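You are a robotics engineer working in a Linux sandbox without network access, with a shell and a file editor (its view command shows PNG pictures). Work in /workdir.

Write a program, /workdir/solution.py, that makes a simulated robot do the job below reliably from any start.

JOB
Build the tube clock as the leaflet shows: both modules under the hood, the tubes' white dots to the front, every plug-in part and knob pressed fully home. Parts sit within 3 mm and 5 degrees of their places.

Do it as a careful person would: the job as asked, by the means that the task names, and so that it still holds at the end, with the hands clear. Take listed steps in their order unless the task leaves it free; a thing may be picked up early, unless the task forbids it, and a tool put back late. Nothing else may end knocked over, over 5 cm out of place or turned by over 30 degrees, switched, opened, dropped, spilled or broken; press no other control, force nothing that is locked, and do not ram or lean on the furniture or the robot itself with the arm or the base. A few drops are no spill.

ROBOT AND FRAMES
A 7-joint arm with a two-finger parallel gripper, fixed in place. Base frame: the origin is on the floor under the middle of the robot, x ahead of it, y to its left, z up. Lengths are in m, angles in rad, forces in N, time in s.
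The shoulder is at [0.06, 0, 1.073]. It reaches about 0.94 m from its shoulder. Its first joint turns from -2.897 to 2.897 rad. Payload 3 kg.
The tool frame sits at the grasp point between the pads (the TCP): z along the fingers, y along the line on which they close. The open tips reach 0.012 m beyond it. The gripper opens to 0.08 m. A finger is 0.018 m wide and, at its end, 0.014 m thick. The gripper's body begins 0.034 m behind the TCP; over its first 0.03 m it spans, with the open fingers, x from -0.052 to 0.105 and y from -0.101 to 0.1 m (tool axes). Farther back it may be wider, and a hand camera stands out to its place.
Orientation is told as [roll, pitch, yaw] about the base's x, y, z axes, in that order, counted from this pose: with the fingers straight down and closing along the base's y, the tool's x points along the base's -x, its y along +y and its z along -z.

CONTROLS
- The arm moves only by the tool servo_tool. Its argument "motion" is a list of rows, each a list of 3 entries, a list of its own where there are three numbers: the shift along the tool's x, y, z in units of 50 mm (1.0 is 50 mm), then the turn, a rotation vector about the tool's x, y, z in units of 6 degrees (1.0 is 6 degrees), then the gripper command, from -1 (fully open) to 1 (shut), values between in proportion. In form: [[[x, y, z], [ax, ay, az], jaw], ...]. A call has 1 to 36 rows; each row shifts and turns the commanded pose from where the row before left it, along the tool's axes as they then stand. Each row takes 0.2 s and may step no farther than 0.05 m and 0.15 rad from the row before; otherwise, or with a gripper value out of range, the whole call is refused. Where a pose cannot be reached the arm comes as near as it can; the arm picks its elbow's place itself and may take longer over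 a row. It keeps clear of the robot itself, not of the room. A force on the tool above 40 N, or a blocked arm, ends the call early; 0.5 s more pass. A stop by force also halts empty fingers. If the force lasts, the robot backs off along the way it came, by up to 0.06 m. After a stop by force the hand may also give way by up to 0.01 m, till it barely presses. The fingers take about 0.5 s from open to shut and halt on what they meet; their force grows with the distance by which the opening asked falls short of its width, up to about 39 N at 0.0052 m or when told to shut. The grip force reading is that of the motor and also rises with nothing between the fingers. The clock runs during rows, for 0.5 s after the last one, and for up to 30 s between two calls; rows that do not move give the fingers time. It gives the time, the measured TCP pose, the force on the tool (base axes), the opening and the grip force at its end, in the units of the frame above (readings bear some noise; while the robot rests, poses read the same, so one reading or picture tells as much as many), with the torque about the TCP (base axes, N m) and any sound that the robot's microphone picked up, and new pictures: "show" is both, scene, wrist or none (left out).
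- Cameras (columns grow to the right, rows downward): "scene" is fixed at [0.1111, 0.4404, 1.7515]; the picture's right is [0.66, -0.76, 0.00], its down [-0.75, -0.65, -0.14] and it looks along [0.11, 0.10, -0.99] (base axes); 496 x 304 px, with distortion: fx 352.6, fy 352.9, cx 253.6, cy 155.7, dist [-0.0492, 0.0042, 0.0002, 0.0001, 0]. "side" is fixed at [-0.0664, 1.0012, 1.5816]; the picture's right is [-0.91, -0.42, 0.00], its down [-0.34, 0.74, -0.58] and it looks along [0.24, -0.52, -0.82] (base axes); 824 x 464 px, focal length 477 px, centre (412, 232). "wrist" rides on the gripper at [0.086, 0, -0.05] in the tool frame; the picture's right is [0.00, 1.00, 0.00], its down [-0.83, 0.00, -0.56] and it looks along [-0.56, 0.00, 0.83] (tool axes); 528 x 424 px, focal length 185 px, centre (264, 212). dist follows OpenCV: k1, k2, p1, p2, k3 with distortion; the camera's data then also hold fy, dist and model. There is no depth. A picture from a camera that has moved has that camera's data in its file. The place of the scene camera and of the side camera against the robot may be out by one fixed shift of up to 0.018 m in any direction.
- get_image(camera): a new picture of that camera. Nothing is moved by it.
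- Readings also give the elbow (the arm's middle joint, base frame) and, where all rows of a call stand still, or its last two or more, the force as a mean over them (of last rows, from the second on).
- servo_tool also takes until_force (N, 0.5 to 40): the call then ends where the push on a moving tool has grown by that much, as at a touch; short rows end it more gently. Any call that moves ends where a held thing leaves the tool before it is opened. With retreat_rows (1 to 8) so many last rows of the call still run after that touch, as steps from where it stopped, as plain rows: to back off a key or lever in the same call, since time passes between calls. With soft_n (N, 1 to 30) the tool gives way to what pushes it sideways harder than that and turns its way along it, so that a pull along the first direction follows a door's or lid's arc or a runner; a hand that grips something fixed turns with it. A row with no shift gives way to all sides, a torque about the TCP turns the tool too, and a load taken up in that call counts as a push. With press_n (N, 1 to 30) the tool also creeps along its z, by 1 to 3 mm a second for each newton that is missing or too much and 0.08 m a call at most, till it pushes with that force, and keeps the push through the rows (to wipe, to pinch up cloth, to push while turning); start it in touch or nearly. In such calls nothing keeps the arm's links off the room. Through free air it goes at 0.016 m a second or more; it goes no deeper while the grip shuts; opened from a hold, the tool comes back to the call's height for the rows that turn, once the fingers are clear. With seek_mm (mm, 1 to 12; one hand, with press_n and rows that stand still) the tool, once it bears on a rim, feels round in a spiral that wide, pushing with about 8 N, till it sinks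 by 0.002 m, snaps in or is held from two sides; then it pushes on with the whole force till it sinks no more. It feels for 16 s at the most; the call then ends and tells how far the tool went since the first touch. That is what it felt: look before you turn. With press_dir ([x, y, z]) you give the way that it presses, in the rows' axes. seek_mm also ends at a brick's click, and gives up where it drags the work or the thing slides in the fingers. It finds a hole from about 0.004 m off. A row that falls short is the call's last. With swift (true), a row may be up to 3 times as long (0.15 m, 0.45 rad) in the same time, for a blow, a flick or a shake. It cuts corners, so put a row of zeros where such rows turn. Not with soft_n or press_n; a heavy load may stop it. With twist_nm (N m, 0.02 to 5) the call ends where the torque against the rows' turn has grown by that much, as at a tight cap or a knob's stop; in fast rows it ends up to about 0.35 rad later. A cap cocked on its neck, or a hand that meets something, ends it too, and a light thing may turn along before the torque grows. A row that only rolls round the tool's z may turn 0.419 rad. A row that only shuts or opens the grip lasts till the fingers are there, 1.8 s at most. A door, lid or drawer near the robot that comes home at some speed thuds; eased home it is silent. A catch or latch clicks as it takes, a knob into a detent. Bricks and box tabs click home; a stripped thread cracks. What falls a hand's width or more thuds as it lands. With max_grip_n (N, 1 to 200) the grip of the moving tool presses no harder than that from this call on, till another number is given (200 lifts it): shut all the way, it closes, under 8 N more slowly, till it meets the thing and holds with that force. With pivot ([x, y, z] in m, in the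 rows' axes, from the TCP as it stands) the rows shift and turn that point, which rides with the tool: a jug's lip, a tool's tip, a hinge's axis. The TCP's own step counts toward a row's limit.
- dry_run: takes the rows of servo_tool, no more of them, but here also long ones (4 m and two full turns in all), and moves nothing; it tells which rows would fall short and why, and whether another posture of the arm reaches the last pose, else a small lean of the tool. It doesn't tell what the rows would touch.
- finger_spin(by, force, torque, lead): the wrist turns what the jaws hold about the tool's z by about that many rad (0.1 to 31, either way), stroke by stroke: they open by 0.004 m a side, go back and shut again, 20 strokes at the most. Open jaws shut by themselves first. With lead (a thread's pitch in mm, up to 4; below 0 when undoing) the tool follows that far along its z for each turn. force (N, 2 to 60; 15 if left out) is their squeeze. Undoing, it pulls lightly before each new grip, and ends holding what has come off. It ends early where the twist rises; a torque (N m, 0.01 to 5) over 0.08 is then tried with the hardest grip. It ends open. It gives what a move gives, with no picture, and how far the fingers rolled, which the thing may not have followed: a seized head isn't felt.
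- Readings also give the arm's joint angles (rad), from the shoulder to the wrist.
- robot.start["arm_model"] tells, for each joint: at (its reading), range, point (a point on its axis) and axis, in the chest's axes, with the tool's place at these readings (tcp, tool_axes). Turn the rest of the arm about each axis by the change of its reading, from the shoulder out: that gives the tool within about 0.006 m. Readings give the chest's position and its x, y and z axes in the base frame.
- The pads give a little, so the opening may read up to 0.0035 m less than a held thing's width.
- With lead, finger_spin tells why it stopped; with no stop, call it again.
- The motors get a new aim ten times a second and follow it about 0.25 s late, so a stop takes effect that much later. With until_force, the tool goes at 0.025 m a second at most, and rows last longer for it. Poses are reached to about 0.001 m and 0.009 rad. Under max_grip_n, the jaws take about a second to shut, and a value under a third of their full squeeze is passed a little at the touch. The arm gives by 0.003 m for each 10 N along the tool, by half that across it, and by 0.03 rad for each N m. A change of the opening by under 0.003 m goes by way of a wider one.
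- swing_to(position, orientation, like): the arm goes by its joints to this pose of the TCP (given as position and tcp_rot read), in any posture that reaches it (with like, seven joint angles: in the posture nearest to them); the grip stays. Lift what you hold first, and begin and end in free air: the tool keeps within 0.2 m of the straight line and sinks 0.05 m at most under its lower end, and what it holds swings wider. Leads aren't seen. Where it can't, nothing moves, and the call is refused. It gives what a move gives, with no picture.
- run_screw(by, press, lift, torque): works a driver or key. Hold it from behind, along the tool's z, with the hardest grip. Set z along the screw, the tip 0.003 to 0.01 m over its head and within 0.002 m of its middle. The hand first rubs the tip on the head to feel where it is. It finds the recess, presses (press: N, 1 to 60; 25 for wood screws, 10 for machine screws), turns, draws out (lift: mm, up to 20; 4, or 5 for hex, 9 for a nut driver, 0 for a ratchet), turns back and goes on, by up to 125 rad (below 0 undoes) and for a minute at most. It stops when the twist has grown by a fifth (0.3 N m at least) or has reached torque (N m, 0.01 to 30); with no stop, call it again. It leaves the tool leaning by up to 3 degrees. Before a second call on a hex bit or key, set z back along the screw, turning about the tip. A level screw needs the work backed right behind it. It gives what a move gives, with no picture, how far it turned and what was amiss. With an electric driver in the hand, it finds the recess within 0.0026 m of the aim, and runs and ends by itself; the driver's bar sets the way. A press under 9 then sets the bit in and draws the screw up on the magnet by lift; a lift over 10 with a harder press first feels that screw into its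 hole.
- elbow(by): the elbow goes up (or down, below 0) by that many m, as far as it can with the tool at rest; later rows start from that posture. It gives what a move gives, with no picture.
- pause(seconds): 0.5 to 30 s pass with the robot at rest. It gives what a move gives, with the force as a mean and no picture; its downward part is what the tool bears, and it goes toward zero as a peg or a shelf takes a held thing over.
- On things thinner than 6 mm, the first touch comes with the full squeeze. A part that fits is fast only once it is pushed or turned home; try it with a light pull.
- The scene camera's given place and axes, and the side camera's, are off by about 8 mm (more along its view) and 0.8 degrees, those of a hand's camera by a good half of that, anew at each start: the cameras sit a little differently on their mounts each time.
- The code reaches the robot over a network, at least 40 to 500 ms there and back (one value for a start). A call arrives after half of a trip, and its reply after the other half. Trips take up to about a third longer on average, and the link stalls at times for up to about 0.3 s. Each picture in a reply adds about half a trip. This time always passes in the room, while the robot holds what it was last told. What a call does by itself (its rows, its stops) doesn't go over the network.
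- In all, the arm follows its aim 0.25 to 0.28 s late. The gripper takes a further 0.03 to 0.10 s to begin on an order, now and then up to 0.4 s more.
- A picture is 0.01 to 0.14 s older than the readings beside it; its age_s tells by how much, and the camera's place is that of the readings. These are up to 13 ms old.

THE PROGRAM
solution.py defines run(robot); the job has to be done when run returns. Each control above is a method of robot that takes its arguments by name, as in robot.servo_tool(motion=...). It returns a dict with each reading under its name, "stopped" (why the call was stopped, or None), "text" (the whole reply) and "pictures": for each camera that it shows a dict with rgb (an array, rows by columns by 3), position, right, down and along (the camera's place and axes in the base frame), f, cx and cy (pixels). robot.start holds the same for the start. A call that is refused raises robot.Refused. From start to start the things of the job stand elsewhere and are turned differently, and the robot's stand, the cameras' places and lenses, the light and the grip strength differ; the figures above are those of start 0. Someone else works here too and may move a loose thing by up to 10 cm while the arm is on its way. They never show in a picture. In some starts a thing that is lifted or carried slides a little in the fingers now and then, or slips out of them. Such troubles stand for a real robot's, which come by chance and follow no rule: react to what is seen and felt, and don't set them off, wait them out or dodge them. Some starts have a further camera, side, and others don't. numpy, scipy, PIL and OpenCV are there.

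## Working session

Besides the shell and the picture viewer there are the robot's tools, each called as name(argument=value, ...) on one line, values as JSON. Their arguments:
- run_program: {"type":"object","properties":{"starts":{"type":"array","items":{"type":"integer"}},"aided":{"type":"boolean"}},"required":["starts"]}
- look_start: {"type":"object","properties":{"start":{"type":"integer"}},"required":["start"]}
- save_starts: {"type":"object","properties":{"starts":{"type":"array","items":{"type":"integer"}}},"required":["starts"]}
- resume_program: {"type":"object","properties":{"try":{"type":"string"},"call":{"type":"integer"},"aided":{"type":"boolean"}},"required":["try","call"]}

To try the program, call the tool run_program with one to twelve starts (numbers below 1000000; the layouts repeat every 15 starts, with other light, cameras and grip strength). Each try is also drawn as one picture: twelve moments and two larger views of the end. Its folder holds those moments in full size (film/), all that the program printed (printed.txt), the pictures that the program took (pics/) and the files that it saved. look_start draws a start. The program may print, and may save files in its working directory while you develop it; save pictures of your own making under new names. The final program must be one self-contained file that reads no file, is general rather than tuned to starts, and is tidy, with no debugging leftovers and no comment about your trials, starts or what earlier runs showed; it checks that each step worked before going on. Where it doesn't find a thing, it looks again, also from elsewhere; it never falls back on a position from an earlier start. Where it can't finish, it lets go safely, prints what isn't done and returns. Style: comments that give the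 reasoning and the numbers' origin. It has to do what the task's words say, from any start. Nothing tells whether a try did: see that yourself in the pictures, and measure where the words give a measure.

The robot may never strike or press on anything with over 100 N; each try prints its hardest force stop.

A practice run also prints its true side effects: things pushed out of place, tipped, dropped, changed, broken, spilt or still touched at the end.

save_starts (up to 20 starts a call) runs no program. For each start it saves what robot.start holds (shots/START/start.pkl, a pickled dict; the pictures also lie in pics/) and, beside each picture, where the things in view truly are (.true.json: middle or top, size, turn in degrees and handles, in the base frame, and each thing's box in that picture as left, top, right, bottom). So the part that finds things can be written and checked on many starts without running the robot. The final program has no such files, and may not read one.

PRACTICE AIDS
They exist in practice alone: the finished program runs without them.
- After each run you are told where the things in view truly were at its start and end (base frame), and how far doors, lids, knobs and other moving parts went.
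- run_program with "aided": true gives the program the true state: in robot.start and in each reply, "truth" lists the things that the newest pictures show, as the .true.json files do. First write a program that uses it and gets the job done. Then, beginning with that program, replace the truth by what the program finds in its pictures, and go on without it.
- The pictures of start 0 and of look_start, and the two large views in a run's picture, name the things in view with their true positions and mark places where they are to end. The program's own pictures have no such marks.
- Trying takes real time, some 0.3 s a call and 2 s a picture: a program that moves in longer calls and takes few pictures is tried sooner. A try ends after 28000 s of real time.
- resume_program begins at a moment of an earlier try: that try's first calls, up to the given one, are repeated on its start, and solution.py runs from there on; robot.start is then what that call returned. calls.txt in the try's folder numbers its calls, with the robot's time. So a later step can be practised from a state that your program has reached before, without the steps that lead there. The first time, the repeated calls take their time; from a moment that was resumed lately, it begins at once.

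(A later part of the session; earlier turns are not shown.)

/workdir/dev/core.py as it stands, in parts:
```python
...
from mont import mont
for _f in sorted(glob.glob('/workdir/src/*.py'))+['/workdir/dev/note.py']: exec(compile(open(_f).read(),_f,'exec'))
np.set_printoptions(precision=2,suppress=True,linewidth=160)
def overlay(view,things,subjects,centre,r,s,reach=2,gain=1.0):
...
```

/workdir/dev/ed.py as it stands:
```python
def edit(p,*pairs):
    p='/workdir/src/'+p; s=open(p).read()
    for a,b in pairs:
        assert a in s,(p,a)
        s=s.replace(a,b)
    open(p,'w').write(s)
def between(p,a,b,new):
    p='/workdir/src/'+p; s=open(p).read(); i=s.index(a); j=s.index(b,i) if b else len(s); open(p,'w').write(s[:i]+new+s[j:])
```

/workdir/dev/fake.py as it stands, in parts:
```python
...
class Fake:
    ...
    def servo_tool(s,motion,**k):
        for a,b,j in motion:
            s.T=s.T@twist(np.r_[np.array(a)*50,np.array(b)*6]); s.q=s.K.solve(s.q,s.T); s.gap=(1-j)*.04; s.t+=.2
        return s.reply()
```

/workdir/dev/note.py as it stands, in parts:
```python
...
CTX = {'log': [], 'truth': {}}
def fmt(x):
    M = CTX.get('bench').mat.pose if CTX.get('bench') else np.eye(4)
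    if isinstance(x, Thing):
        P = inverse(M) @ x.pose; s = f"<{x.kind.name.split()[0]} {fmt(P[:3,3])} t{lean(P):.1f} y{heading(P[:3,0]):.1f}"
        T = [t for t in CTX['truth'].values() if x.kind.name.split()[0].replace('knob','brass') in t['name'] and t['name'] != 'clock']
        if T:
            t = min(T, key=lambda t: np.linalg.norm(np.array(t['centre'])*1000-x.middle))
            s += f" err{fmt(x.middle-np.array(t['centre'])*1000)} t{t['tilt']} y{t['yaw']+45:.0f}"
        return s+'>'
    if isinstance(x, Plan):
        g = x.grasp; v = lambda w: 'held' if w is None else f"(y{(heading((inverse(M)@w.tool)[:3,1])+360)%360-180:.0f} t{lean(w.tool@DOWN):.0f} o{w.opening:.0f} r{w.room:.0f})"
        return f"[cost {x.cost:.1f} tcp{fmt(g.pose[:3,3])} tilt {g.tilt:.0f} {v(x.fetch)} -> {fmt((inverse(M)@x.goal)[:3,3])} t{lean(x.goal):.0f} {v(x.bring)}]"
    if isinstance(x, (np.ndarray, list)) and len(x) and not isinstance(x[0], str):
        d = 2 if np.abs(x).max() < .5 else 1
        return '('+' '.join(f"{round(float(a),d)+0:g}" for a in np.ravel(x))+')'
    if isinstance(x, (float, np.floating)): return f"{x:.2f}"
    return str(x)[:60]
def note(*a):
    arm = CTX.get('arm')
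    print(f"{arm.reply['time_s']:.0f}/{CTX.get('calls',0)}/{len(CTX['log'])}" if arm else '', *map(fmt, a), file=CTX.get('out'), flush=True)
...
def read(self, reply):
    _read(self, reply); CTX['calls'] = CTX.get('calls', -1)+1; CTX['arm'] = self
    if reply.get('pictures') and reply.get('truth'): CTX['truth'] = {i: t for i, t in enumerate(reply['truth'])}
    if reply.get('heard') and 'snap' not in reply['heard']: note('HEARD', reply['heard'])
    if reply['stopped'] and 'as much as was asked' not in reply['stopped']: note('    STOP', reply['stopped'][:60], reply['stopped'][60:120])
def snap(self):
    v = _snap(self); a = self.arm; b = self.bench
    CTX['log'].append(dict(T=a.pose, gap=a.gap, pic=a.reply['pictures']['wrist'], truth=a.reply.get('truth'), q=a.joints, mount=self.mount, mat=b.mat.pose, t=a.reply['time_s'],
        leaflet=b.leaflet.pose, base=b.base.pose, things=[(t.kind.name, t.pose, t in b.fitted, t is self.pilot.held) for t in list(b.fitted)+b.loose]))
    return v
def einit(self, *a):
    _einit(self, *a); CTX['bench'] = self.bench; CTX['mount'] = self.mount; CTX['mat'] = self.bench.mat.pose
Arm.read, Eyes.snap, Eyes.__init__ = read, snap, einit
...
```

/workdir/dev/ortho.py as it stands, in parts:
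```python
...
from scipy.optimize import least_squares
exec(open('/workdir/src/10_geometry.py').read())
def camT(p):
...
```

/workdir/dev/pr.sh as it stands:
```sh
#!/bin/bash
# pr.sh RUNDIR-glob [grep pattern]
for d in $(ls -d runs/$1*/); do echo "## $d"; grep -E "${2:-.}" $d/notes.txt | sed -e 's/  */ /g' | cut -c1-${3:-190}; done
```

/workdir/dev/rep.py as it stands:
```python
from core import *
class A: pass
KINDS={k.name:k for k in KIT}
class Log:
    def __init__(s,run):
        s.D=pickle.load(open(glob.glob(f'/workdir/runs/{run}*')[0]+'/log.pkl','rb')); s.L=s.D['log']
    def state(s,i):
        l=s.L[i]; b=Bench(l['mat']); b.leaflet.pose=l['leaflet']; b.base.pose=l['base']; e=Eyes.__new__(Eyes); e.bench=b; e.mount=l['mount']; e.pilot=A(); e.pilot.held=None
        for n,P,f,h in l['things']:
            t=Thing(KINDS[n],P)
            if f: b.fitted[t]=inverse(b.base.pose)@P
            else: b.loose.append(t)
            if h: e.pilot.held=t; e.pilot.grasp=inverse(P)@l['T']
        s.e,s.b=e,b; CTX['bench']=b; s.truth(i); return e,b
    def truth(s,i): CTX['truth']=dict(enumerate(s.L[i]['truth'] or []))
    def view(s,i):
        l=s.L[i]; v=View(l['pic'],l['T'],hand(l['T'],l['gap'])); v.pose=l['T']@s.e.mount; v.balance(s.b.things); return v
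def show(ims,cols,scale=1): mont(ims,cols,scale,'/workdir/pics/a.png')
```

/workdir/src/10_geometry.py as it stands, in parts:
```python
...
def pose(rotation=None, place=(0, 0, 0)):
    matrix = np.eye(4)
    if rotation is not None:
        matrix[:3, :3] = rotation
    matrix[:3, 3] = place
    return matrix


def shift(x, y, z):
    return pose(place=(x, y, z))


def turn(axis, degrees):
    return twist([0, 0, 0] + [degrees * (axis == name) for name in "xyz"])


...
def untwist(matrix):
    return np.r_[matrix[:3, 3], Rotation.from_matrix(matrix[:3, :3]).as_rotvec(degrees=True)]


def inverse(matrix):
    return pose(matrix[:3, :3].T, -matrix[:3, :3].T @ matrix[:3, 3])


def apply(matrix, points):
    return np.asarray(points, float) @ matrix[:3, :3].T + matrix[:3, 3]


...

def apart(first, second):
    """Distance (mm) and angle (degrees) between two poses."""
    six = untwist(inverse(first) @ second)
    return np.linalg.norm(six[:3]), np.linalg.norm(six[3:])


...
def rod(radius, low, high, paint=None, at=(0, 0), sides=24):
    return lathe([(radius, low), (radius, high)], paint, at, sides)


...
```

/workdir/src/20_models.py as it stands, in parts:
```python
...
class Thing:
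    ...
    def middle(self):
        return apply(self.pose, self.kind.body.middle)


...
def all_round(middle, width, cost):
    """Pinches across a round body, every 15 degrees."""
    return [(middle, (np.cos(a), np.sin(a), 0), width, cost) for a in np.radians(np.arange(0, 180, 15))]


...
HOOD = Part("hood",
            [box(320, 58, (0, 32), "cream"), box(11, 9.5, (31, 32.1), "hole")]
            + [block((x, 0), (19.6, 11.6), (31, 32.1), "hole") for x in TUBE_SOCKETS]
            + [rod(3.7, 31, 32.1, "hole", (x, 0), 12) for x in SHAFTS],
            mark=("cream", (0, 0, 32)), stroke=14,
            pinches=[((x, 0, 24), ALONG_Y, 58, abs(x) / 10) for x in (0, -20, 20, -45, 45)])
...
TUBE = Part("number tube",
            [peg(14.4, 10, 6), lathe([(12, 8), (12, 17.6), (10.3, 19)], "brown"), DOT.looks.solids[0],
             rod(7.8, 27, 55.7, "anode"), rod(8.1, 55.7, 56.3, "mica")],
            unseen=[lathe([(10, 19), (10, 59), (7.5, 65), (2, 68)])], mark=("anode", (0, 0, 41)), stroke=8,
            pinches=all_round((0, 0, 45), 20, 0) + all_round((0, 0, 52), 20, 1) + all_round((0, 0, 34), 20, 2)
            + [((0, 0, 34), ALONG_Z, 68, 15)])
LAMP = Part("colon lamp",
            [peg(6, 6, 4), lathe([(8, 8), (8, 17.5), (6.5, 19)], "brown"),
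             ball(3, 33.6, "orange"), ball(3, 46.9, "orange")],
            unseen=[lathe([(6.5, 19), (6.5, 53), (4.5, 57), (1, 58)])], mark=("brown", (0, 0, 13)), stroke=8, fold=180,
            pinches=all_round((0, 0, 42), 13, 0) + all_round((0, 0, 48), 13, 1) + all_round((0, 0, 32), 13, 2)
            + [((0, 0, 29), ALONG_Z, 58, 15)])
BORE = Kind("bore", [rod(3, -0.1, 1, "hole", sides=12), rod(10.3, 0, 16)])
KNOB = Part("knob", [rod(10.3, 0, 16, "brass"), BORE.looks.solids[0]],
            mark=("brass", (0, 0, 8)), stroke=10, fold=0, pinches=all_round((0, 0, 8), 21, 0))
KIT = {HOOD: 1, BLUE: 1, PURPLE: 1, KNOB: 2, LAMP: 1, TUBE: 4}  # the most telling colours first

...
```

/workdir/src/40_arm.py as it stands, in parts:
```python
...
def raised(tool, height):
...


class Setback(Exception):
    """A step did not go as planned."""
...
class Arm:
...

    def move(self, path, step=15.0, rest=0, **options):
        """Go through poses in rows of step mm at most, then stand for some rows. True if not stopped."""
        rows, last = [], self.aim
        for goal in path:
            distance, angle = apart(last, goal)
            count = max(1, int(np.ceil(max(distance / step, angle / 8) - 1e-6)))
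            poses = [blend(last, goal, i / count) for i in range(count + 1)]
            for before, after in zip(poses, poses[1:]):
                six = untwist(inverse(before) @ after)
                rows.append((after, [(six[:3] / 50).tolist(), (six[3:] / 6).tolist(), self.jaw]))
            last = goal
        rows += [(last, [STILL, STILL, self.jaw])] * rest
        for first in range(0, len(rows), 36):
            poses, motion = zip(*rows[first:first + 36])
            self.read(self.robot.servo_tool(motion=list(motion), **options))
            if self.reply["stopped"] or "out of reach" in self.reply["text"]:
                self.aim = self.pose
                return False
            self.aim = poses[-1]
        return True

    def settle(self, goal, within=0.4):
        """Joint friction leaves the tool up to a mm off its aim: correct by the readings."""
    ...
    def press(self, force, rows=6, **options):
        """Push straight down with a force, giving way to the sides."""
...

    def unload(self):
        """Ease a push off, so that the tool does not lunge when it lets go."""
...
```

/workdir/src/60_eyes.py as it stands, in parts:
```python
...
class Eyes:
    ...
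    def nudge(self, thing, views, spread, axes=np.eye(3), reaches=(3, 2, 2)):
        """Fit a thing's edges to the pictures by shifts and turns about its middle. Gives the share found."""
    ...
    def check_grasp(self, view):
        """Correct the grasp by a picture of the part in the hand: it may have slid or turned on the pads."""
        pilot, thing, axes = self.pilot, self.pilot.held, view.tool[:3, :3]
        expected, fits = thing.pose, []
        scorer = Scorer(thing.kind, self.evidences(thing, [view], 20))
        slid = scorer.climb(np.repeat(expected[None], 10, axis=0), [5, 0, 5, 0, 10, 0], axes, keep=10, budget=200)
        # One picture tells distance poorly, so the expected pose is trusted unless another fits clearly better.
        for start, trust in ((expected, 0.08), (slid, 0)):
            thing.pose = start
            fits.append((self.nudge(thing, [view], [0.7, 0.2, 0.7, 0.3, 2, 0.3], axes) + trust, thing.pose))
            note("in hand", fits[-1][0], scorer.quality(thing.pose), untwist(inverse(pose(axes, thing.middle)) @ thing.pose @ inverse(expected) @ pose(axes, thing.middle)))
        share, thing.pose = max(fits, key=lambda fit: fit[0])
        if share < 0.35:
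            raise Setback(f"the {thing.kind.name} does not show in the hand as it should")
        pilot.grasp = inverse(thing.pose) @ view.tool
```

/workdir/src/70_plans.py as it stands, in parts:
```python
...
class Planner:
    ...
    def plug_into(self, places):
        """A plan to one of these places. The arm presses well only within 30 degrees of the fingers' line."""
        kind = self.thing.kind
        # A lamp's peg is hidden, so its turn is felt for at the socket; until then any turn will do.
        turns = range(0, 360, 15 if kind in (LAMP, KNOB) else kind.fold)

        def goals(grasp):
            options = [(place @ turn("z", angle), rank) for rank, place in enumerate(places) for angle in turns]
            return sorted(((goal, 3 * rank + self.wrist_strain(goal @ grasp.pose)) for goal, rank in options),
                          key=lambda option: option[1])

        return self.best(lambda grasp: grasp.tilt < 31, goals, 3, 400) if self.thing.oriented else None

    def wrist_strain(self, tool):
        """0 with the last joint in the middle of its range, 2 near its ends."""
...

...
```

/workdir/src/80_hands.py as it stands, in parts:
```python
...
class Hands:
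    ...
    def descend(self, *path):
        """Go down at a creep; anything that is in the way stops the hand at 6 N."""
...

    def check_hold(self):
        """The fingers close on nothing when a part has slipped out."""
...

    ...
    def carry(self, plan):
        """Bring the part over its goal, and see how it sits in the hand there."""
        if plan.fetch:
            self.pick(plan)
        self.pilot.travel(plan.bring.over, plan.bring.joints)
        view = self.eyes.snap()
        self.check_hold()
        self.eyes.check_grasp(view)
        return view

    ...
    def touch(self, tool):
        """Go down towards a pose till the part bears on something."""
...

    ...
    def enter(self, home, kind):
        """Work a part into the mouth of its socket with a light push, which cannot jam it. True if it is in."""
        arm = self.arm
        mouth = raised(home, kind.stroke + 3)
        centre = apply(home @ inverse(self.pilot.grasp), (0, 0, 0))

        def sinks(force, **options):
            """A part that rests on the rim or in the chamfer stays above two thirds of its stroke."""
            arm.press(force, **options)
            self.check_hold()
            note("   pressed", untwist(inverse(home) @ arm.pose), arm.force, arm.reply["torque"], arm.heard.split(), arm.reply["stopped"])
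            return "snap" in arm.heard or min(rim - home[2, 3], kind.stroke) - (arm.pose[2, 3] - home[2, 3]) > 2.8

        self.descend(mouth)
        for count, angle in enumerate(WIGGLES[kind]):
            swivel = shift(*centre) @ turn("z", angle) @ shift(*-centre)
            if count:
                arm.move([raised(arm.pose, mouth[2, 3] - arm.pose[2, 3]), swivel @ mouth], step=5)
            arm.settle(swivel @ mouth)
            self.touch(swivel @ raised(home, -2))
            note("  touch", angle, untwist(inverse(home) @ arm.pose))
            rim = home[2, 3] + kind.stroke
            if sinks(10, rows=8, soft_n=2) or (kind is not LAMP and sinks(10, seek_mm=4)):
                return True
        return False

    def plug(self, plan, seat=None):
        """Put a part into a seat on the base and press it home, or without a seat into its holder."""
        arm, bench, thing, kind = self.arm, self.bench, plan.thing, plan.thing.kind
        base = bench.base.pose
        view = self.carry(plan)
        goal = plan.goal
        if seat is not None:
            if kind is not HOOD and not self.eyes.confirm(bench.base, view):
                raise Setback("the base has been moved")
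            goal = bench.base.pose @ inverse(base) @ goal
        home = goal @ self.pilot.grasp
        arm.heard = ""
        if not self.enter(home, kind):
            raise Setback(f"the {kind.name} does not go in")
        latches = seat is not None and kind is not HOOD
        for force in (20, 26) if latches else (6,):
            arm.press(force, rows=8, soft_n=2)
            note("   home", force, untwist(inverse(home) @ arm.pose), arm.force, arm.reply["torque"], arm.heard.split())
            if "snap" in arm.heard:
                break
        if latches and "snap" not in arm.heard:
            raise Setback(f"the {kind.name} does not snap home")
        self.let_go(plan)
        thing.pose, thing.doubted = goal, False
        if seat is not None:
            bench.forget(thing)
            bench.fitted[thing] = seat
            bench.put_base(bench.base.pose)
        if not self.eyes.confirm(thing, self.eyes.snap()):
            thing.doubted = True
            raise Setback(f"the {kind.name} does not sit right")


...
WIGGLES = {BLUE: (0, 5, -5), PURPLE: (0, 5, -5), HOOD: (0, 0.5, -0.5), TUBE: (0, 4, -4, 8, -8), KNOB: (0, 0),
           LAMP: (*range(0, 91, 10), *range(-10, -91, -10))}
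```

resume_program(try="014_start1", call=262, aided=true)

```text
start 1: the program ran to its end; ended at 647 s after 25 calls; force stops 0; side effects: ck colon is still touched; picture: runs/015_start1/film.png
truly, at the start (base frame, m): clock hood middle [0.269, 0.368, 0.766], turned -45.0 degrees; blue power module middle [0.417, 0.198, 0.762], turned -45.0 degrees; purple timer module middle [0.099, 0.516, 0.762], turned -45.0 degrees; number tube middle [0.156, 0.679, 0.786], turned -45.0 degrees; number tube middle [0.205, 0.629, 0.786], turned -45.0 degrees; number tube middle [0.53, 0.304, 0.786], turned -45.0 degrees; number tube middle [0.58, 0.255, 0.786], turned -45.0 degrees; colon lamp middle [0.12, 0.637, 0.779], turned -89.0 degrees; brass knob middle [0.092, 0.615, 0.758], turned -45.0 degrees; brass knob middle [0.495, 0.212, 0.758], turned -45.0 degrees; clock base middle [0.361, 0.46, 0.783], turned -45.0 degrees; clock board middle [0.318, 0.417, 0.75], turned -45.0 degrees; clock leaflet middle [0.632, 0.564, 0.873], turned -35.0 degrees
truly, at the end (base frame, m): clock hood middle [0.361, 0.459, 0.788], turned -45.0 degrees; blue power module middle [0.282, 0.538, 0.787], turned -45.0 degrees; purple timer module middle [0.44, 0.381, 0.786], turned -45.0 degrees; number tube middle [0.156, 0.679, 0.786], turned -45.0 degrees; number tube middle [0.205, 0.629, 0.786], turned -45.0 degrees; number tube middle [0.53, 0.304, 0.786], turned -45.0 degrees; number tube middle [0.58, 0.255, 0.786], turned -45.0 degrees; colon lamp middle [0.36, 0.458, 0.826], turned -37.0 degrees; brass knob middle [0.092, 0.615, 0.758], turned -45.0 degrees; brass knob middle [0.495, 0.212, 0.758], turned -45.0 degrees; clock base middle [0.361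, 0.46, 0.783], turned -45.0 degrees; clock board middle [0.318, 0.417, 0.75], turned -45.0 degrees; clock leaflet middle [0.632, 0.564, 0.873], turned -35.0 degrees
start z843.1 yaw64.9 [0.6, 0.2, 4.52] [-0.01, -0.01, 0.0] (-34.0, 3, 0.83) -45.0 None 
turn 1 z843.0 yaw61.8 [1.6, 1.7, 1.6] [0.06, -0.09, 0.0] (-37.0, 3, 0.83) -45.0 None 
turn 1 z843.0 yaw59.2 [1.9, 2.1, 1.8] [0.08, -0.09, 0.02] (-40.0, 3, 0.83) -45.0 None 
turn 1 z843.0 yaw56.2 [2.2, 1.3, 2.5] [0.06, -0.1, 0.01] (-43.0, 3, 0.83) -45.0 None 
turn 1 z843.0 yaw53.2 [1.2, 0.8, 3.6] [0.03, -0.04, 0.02] (-46.0, 3, 0.83) -45.0 None 
turn 1 z842.9 yaw50.0 [0.1, 0.7, 2.4] [-0.01, -0.03, 0.01] (-49.0, 3, 0.83) -45.0 None 
turn 1 z842.9 yaw47.1 [0.2, 0.5, 3.4] [0.01, -0.01, 0.02] (-52.0, 3, 0.83) -45.0 None 
turn 1 z842.6 yaw44.1 [0.4, 0.1, 4.1] [0.03, -0.02, 0.04] (-55.0, 4, 0.83) -45.0 None 
turn -1 z842.6 yaw47.1 [-1.2, 2.0, 3.5] [0.07, 0.02, -0.02] (-52.0, 3, 0.83) -45.0 None 
turn -1 z842.6 yaw49.9 [-0.1, 0.3, 3.1] [0.01, -0.01, 0.03] (-49.0, 3, 0.83) -45.0 None 
turn -1 z842.6 yaw53.0 [0.6, 0.3, 4.0] [0.03, 0.0, 0.01] (-46.0, 3, 0.83) -45.0 None 
turn -1 z842.5 yaw55.8 [0.8, 0.0, 2.6] [0.0, -0.04, 0.02] (-43.0, 3, 0.83) -45.0 None 
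turn -1 z842.5 yaw59.1 [0.4, 0.3, 2.3] [-0.01, -0.03, 0.0] (-40.0, 3, 0.829) -45.0 None 
turn -1 z842.5 yaw61.9 [-0.3, -0.1, 3.1] [0.01, -0.01, 0.0] (-37.0, 3, 0.829) -45.0 None 
turn -1 z842.5 yaw65.1 [0.6, 0.0, 2.8] [0.03, -0.06, -0.05] (-34.0, 3, 0.829) -45.0 None 
turn -1 z842.5 yaw67.9 [2.0, 1.1, 3.3] [0.04, -0.01, -0.03] (-31.0, 3, 0.829) -45.0 None 
turn -1 z842.5 yaw71.1 [0.8, 3.2, 2.7] [0.09, -0.07, -0.04] (-28.0, 3, 0.829) -45.0 None 
twist 1 z842.3 yaw49.4 [0.5, 1.0, 2.9] [0.03, 0.03, 0.0] (-50.0, 3, 0.829) -45.0 None 
twist -1 z842.1 yaw67.0 [0.3, 0.0, 0.9] [0.04, -0.06, -0.02] (-32.0, 3, 0.829) -45.0 None stopped in row 31: the torque grew by th
twist 1 z842.4 yaw45.4 [-3.4, 1.8, 2.5] [0.06, 0.14, 0.01] (-54.0, 3, 0.829) -45.0 None 
back z842.4 yaw51.4 [-0.6, 0.9, -0.1] [0.05, 0.08, 0.01] (-48.0, 3, 0.829) -45.0 None 
home z838.5 yaw51.4 [-2.38, -1.26, 16.03] [-0.04, 0.05, 0.01] (-48.0, 3, 0.825) -45.0 snap 
ease z838.7 yaw51.4 [0.79, 1.7, 3.72] [0.0, 0.05, 0.03] (-48.0, 3, 0.825) -45.0 None 
twist 1 z838.8 yaw44.6 [0.4, 1.3, 0.4] [0.0, 0.0, 0.01] (-55.0, 4, 0.826) -45.0 None stopped in row 13: the torque grew by th
twist -1 z838.9 yaw62.4 [0.0, 0.1, -0.2] [-0.06, 0.0, 0.01] (-37.0, 3, 0.826) -45.0 None
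```

```bash
cd /workdir/dev && cat > v1.py <<'E'
from rep import *
L=Log('014'); ims=[]
for i in (58,59,60,64,65,66):
    e,b=L.state(max(i,61)); v=L.view(i); t=[t for t in b.things if t.kind is LAMP][0]
    ims.append(overlay(v,b.things,[],t.middle,(22,40),5,gain=1.2))
for i in (13,14,15,79,80,81):
    e,b=L.state(max(i,19)); v=L.view(i); t=min([t for t in b.things if t.kind is KNOB],key=lambda t:np.linalg.norm(t.middle-v.eye))
    ims.append(overlay(v,b.things,[],t.middle,(22,40),5))
show(ims,6,.9)
E
OMP_NUM_THREADS=1 python3 v1.py
```

```text
(no output)
```

View /workdir/pics/a.png

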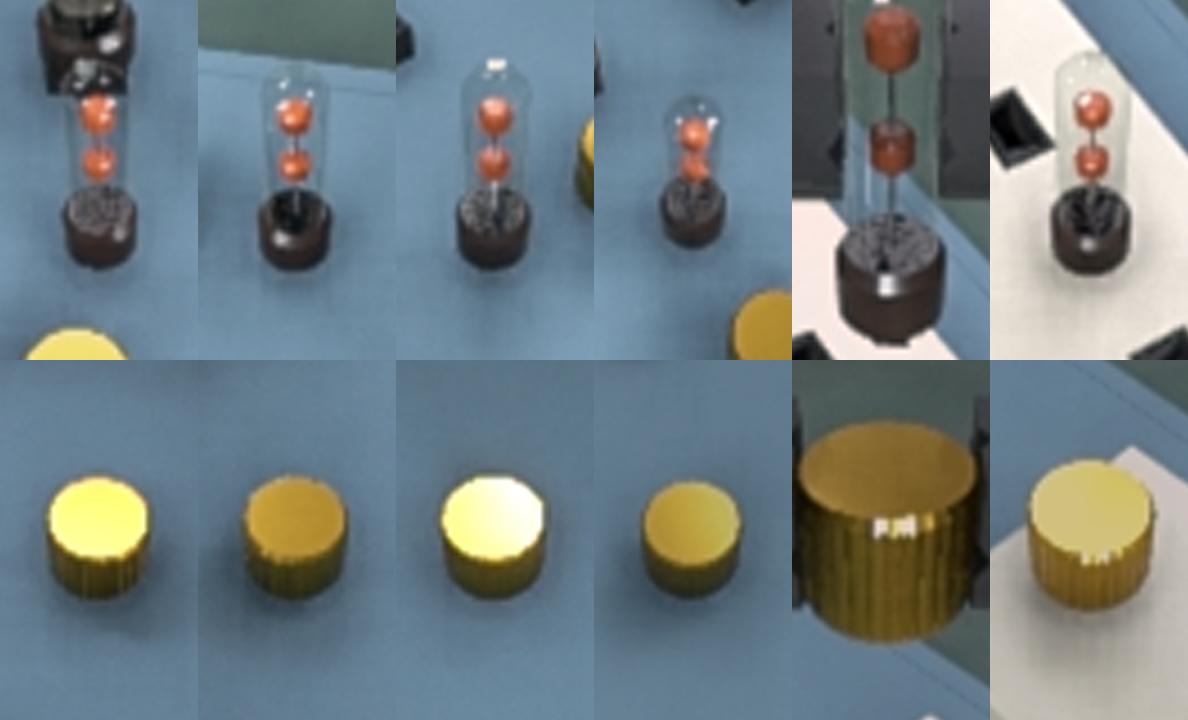

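```bash
cd /workdir && cat > solution.py <<'E'
import numpy as np
def run(robot):
    def show(tag, r):
        t=[x for x in r.get('truth',[]) if 'lamp' in x['name']]; b=[x for x in r.get('truth',[]) if 'hood' in x['name']]
        print(tag, 'z%.1f'%(r['position'][2]*1000), 'yaw%.1f'%np.degrees(r['tcp_rot'][2]), r.get('mean force',r['contact_force']), r['torque'], t and (t[0]['yaw'],t[0]['tilt'],t[0]['centre'][2]), b and b[0]['yaw'], r.get('heard'), (r['stopped'] or '')[:40])
    S=[[0,0,0],[0,0,0],1]
    show('ease', robot.servo_tool(motion=[S]*9, press_n=2, soft_n=1, show='wrist'))
    for nm,st in ((.05,.15),(.07,.15),(.07,.3)):
      for d in (1,-1,1,-1):
        show(f'twist {nm} {d}', robot.servo_tool(motion=[[[0,0,0],[0,0,d*st],1]]*int(5.4/st), twist_nm=nm, show='wrist'))
    show('back', robot.servo_tool(motion=[[[0,0,0],[0,0,.25],1]]*7+[S], show='wrist'))
    show('home', robot.servo_tool(motion=[S]*8, press_n=20, soft_n=2, show='wrist'))
    show('ease', robot.servo_tool(motion=[S]*9, press_n=2, soft_n=1, show='wrist'))
    show('open', robot.servo_tool(motion=[[[0,0,0],[0,0,0],.3]]*4, show='wrist'))
E
```

```text
(no output)
```

resume_program(try="014_start1", call=263, aided=true)

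```text
start 1: the program ran to its end; ended at 682 s after 17 calls; force stops 0; side effects: none; picture: runs/016_start1/film.png
truly, at the start (base frame, m): clock hood middle [0.269, 0.368, 0.766], turned -45.0 degrees; blue power module middle [0.417, 0.198, 0.762], turned -45.0 degrees; purple timer module middle [0.099, 0.516, 0.762], turned -45.0 degrees; number tube middle [0.156, 0.679, 0.786], turned -45.0 degrees; number tube middle [0.205, 0.629, 0.786], turned -45.0 degrees; number tube middle [0.53, 0.304, 0.786], turned -45.0 degrees; number tube middle [0.58, 0.255, 0.786], turned -45.0 degrees; colon lamp middle [0.12, 0.637, 0.779], turned -89.0 degrees; brass knob middle [0.092, 0.615, 0.758], turned -45.0 degrees; brass knob middle [0.495, 0.212, 0.758], turned -45.0 degrees; clock base middle [0.361, 0.46, 0.783], turned -45.0 degrees; clock board middle [0.318, 0.417, 0.75], turned -45.0 degrees; clock leaflet middle [0.632, 0.564, 0.873], turned -35.0 degrees
truly, at the end (base frame, m): clock hood middle [0.361, 0.459, 0.788], turned -45.0 degrees; number tube middle [0.156, 0.679, 0.786], turned -45.0 degrees; number tube middle [0.205, 0.629, 0.786], turned -45.0 degrees; number tube middle [0.53, 0.304, 0.786], turned -45.0 degrees; number tube middle [0.58, 0.255, 0.786], turned -45.0 degrees; colon lamp middle [0.361, 0.459, 0.825], turned -39.0 degrees; brass knob middle [0.092, 0.615, 0.758], turned -45.0 degrees; brass knob middle [0.495, 0.212, 0.758], turned -45.0 degrees; clock base middle [0.361, 0.46, 0.783], turned -45.0 degrees; clock board middle [0.318, 0.417, 0.75], turned -45.0 degrees; clock leaflet middle [0.632, 0.564, 0.873], turned -35.0 degrees
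ease z838.8 yaw64.8 [1.18, 1.55, 3.8] [-0.04, 0.03, -0.01] (-34.0, 3, 0.825) -45.0 None 
twist 0.05 1 z838.9 yaw44.5 [-0.3, 0.6, 1.0] [-0.01, 0.03, 0.03] (-55.0, 3, 0.826) -45.0 None stopped in row 24: the torque grew by th
twist 0.05 -1 z839.0 yaw66.8 [0.2, -0.2, 0.5] [-0.02, 0.04, -0.05] (-32.0, 3, 0.826) -45.0 None stopped in row 27: the torque grew by th
twist 0.05 1 z839.0 yaw42.9 [-0.6, 0.3, 0.0] [0.0, 0.04, 0.04] (-56.0, 3, 0.826) -45.0 None stopped in row 28: the torque grew by th
twist 0.05 -1 z839.0 yaw66.6 [0.4, -0.9, 0.6] [-0.01, -0.01, -0.03] (-33.0, 3, 0.826) -45.0 None stopped in row 28: the torque grew by th
twist 0.07 1 z839.1 yaw39.5 [-1.0, 0.2, 0.3] [0.0, 0.07, 0.06] (-60.0, 3, 0.826) -45.0 None stopped in row 31: the torque grew by th
twist 0.07 -1 z839.1 yaw69.2 [1.1, 0.2, 0.3] [-0.03, -0.03, -0.05] (-30.0, 3, 0.826) -45.0 None stopped in row 34: the torque grew by th
twist 0.07 1 z839.1 yaw40.1 [-0.5, 0.4, 0.9] [0.01, 0.05, 0.08] (-59.0, 3, 0.826) -45.0 None stopped in row 34: the torque grew by th
twist 0.07 -1 z839.1 yaw70.2 [0.6, -0.3, 0.7] [-0.05, -0.02, -0.08] (-29.0, 2, 0.826) -45.0 None stopped in row 35: the torque grew by th
twist 0.07 1 z839.0 yaw39.5 [-0.4, 0.5, 0.6] [0.0, 0.04, 0.06] (-60.0, 3, 0.826) -45.0 None stopped in row 18: the torque grew by th
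twist 0.07 -1 z839.1 yaw71.5 [0.9, 0.8, 0.4] [-0.06, 0.0, -0.05] (-28.0, 2, 0.826) -45.0 None stopped in row 18: the torque grew by th
twist 0.07 1 z839.1 yaw39.1 [-2.8, 1.4, 0.0] [0.07, 0.17, 0.06] (-61.0, 2, 0.826) -45.0 None 
twist 0.07 -1 z838.9 yaw71.4 [0.4, -0.1, -0.7] [-0.07, -0.01, -0.11] (-28.0, 2, 0.826) -45.0 None 
back z838.9 yaw60.9 [0.6, -0.9, -0.2] [0.0, 0.04, 0.01] (-39.0, 2, 0.826) -45.0 None 
home z838.4 yaw61.0 [-1.93, -1.55, 17.5] [-0.05, 0.1, 0.0] (-39.0, 2, 0.825) -45.0 None 
ease z838.5 yaw61.0 [1.38, 1.25, 3.83] [0.0, 0.0, -0.01] (-39.0, 2, 0.825) -45.0 None 
open z837.9 yaw61.0 [-0.09, 0.18, 0.6] [-0.01, -0.01, 0.0] (-39.0, 1, 0.825) -45.0 None
```

```bash
cd /workdir
python3 - <<'E'
import sys; sys.path.insert(0,'dev')
from ed import *
edit('20_models.py',("KNOB: 2, LAMP: 1, TUBE: 4}","KNOB: 2, TUBE: 4, LAMP: 1}"),
 ("rod(10.3, 0, 16, \"brass\")","rod(10.1, 0, 16, \"brass\")"),("rod(10.3, 0, 16)])","rod(10.1, 0, 16)])"),("all_round((0, 0, 8), 21, 0)","all_round((0, 0, 8), 20.5, 0)"))
edit('40_arm.py',("def move(self, path, step=15.0, rest=0, **options):","def move(self, path, step=15.0, spin=8.0, rest=0, **options):"),
 ("in rows of step mm at most, then","in rows of step mm and spin degrees at most, then"),("angle / 8)","angle / spin)"))
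edit('10_geometry.py',('''def apart(first''','''def swivelled(matrix, centre, degrees):
    """A pose turned about the upright through a point."""
    return shift(*centre) @ turn("z", degrees) @ shift(*-centre) @ matrix


def apart(first'''))
between('80_hands.py','        self.descend(mouth)','    def plug(','''        self.descend(mouth)
        for count, angle in enumerate(WIGGLES[kind]):
            offer = swivelled(mouth, centre, angle)
            if count:
                arm.move([raised(arm.pose, mouth[2, 3] - arm.pose[2, 3]), offer], step=5)
            arm.settle(offer)
            self.touch(raised(offer, -kind.stroke - 5))
            note("  touch", angle, untwist(inverse(home) @ arm.pose))
            rim = home[2, 3] + kind.stroke
            # A lamp is more likely turned wrongly than off the hole, so it first goes through all its turns.
            if sinks(10, rows=8, soft_n=2) or ((kind is not LAMP or count >= 12) and sinks(10, seek_mm=4)):
                return True
        return False

    def centre_lamp(self):
        """The lamp's peg has 6 degrees of play each way: feel for both ends and leave it in the middle."""
        arm, ends = self.arm, []
        arm.unload()
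        centre = apply(arm.pose @ inverse(self.pilot.grasp), (0, 0, 0))
        for way in (1, -1):
            # The socket resists with 0.05 N m at 12 degrees; the pads hold about twice that.
            arm.move([swivelled(arm.aim, centre, 32 * way)], spin=0.9, twist_nm=0.05)
            ends.append(arm.pose)
        note("  play", apart(*ends)[1])
        arm.move([swivelled(arm.aim, centre, min(apart(*ends)[1] / 2, 13))], spin=2)
        arm.press(15, rows=8, soft_n=2)

''')
edit('80_hands.py',('''            raise Setback(f"the {kind.name} does not snap home")
''','''            raise Setback(f"the {kind.name} does not snap home")
        if kind is LAMP:
            self.centre_lamp()
'''),("LAMP: (*range(0, 91, 10), *range(-10, -91, -10))}","LAMP: (0, 15, -15, 30, -30, 45, -45, 60, 75, 90, -60, -75, *range(-82, 90, 15))}"),
('''        view = self.eyes.snap()
        self.check_hold()
''','''        view = self.eyes.snap()
        note("carried", self.pilot.held, self.arm.gap)
        self.check_hold()
'''))
edit('70_plans.py',('''        # A lamp's peg is hidden, so its turn is felt for at the socket; until then any turn will do.
        turns = range(0, 360, 15 if kind in (LAMP, KNOB) else kind.fold)
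''','''        turns = range(0, 360, kind.fold or 15)
'''),('''            return sorted(((goal, 3 * rank + self.wrist_strain(goal @ grasp.pose)) for goal, rank in options),''',
'''            # A lamp's peg is all but hidden, so the wrist must be free to feel for its turn at the socket.
            weight = 10 if kind is LAMP else 1
            return sorted(((goal, 3 * rank + weight * self.wrist_strain(goal @ grasp.pose)) for goal, rank in options),'''))
edit('60_eyes.py',('''            fits.append((self.nudge(thing, [view], [0.7, 0.2, 0.7, 0.3, 2, 0.3], axes) + trust, thing.pose))''',
'''            fits.append((self.nudge(thing, [view], [0.7 if thing.kind is HOOD else 0.05, 0.2, 1, 0.3, 0.5, 0.3], axes) + trust, thing.pose))'''))
s=open('dev/note.py').read()
s=s.replace("""s += f" err{fmt(x.middle-np.array(t['centre'])*1000)} t""","""R = CTX['arm'].pose[:3,:3] if CTX.get('pilot') and CTX['pilot'].held is x else M[:3,:3]
            s += f" err{fmt((x.middle-np.array(t['centre'])*1000)@R)} t""").replace("CTX['mount'] = self.mount;","CTX['mount'] = self.mount; CTX['pilot'] = self.pilot;")
open('dev/note.py','w').write(s)
E
./build.sh dev/note.py
```

```text
1897 solution.py
```

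run_program(starts=[0,4,8], aided=true)

```text
start 0: the program ran to its end; ended at 1410 s after 609 calls; force stops 0; side effects: none; picture: runs/017_start0/film.png
truly, at the start (base frame, m): clock hood middle [0.198, 0.509, 0.766], turned -45.0 degrees; blue power module middle [0.346, 0.339, 0.762], turned -45.0 degrees; purple timer module middle [0.028, 0.658, 0.762], turned -45.0 degrees; number tube middle [0.085, 0.82, 0.786], turned -45.0 degrees; number tube middle [0.134, 0.771, 0.786], turned -45.0 degrees; number tube middle [0.46, 0.445, 0.786], turned -45.0 degrees; number tube middle [0.469, 0.35, 0.761], turned 154.0 degrees; colon lamp middle [-0.07, 0.79, 0.769], turned -20.0 degrees; brass knob middle [0.017, 0.775, 0.758], turned -27.0 degrees; brass knob middle [0.444, 0.356, 0.758], turned -103.0 degrees
truly, at the end (base frame, m): clock hood middle [0.29, 0.601, 0.788], turned -45.0 degrees; blue power module middle [0.211, 0.68, 0.786], turned -45.0 degrees; purple timer module middle [0.369, 0.522, 0.786], turned -45.0 degrees; number tube middle [0.239, 0.652, 0.831], turned -45.0 degrees; number tube middle [0.341, 0.55, 0.831], turned -45.0 degrees; number tube middle [0.266, 0.625, 0.831], turned -46.0 degrees; number tube middle [0.085, 0.565, 0.784], turned -131.0 degrees; colon lamp middle [0.289, 0.601, 0.826], turned -46.0 degrees; brass knob middle [0.017, 0.775, 0.758], turned -27.0 degrees; brass knob middle [0.444, 0.357, 0.758], turned -103.0 degrees; clock board middle [0.248, 0.559, 0.75], turned -45.0 degrees; clock base middle [0.29, 0.601, 0.783], turned -45.0 degrees; clock leaflet middle [0.463, 0.795, 0.873], turned -49.0 degrees
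Not done: 1 x number tube.
Not done: 2 x knob.

start 4: the program ran to its end; ended at 1448 s after 606 calls; force stops 0; side effects: none; picture: runs/017_start4/film.png
truly, at the start (base frame, m): clock hood middle [0.233, 0.474, 0.766], turned -45.0 degrees; blue power module middle [0.378, 0.325, 0.76], turned 47.0 degrees; purple timer module middle [0.087, 0.642, 0.76], turned 7.0 degrees; number tube middle [0.12, 0.785, 0.786], turned -45.0 degrees; number tube middle [0.17, 0.735, 0.786], turned -45.0 degrees; number tube middle [0.46, 0.436, 0.774], turned 155.0 degrees; number tube middle [0.556, 0.435, 0.761], turned 31.0 degrees; colon lamp middle [0.112, 0.718, 0.779], turned 8.0 degrees; brass knob middle [0.057, 0.721, 0.758], turned -45.0 degrees; brass knob middle [0.462, 0.344, 0.758], turned -5.0 degrees; clock board middle [0.283, 0.523, 0.75], turned -45.0 degrees; clock base middle [0.325, 0.566, 0.783], turned -45.0 degrees
truly, at the end (base frame, m): clock hood middle [0.326, 0.566, 0.788], turned -45.0 degrees; blue power module middle [0.246, 0.644, 0.787], turned -45.0 degrees; purple timer module middle [0.405, 0.487, 0.786], turned -44.0 degrees; number tube middle [0.12, 0.785, 0.786], turned -45.0 degrees; number tube middle [0.17, 0.735, 0.786], turned -45.0 degrees; number tube middle [0.458, 0.246, 0.784], turned -93.0 degrees; number tube middle [0.556, 0.434, 0.761], turned 31.0 degrees; colon lamp middle [0.092, 0.558, 0.757], turned -128.0 degrees; brass knob middle [0.057, 0.721, 0.758], turned -45.0 degrees; brass knob middle [0.462, 0.344, 0.758], turned -5.0 degrees; clock board middle [0.283, 0.523, 0.75], turned -45.0 degrees; clock base middle [0.325, 0.566, 0.783], turned -45.0 degrees
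Setback: the purple module does not sit right.
Setback: the colon lamp does not snap home.
Setback: the colon lamp does not show in the hand as it should.
Setback: the colon lamp does not show in the hand as it should.
Not done: 1 x colon lamp.
Not done: 4 x number tube.
Not done: 2 x knob.

start 8: the program ran to its end; ended at 795 s after 257 calls; force stops 0; side effects: none; picture: runs/017_start8/film.png
truly, at the start (base frame, m): clock hood middle [0.163, 0.474, 0.766], turned -45.0 degrees; blue power module middle [0.331, 0.313, 0.76], turned -149.0 degrees; purple timer module middle [0.001, 0.655, 0.76], turned -83.0 degrees; number tube middle [0.093, 0.825, 0.761], turned -54.0 degrees; number tube middle [0.099, 0.735, 0.786], turned -45.0 degrees; number tube middle [0.424, 0.41, 0.786], turned -45.0 degrees; number tube middle [0.474, 0.361, 0.786], turned -45.0 degrees; colon lamp middle [0.077, 0.663, 0.779], turned 141.0 degrees; brass knob middle [-0.013, 0.73, 0.758], turned -36.0 degrees; brass knob middle [0.389, 0.318, 0.758], turned -45.0 degrees; clock board middle [0.212, 0.523, 0.75], turned -45.0 degrees; clock base middle [0.255, 0.566, 0.783], turned -45.0 degrees
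truly, at the end (base frame, m): clock hood middle [0.163, 0.474, 0.766], turned -45.0 degrees; blue power module middle [0.331, 0.313, 0.76], turned -149.0 degrees; purple timer module middle [0.001, 0.655, 0.76], turned -83.0 degrees; number tube middle [0.093, 0.825, 0.761], turned -54.0 degrees; number tube middle [0.099, 0.735, 0.786], turned -45.0 degrees; number tube middle [0.424, 0.41, 0.786], turned -45.0 degrees; number tube middle [0.474, 0.361, 0.786], turned -45.0 degrees; colon lamp middle [0.077, 0.663, 0.779], turned 141.0 degrees; brass knob middle [-0.013, 0.73, 0.758], turned -36.0 degrees; brass knob middle [0.389, 0.318, 0.758], turned -45.0 degrees; clock board middle [0.212, 0.523, 0.75], turned -45.0 degrees; clock base middle [0.255, 0.566, 0.783], turned -45.0 degrees
Setback: there is no way to take a blue module.
Setback: there is no way to take a blue module.
Setback: there is no way to take a blue module.
Setback: there is no way to take a blue module.
Setback: there is no way to take a blue module.
Setback: there is no way to take a blue module.
Setback: there is no way to take a blue module.
Setback: there is no way to take a blue module.
Setback: there is no way to take a blue module.
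Setback: there is no way to take a blue module.
Not done: 1 x blue module.
Not done: 1 x purple module.
Not done: 1 x hood.
Not done: 1 x colon lamp.
Not done: 4 x number tube.
Not done: 2 x knob.
```

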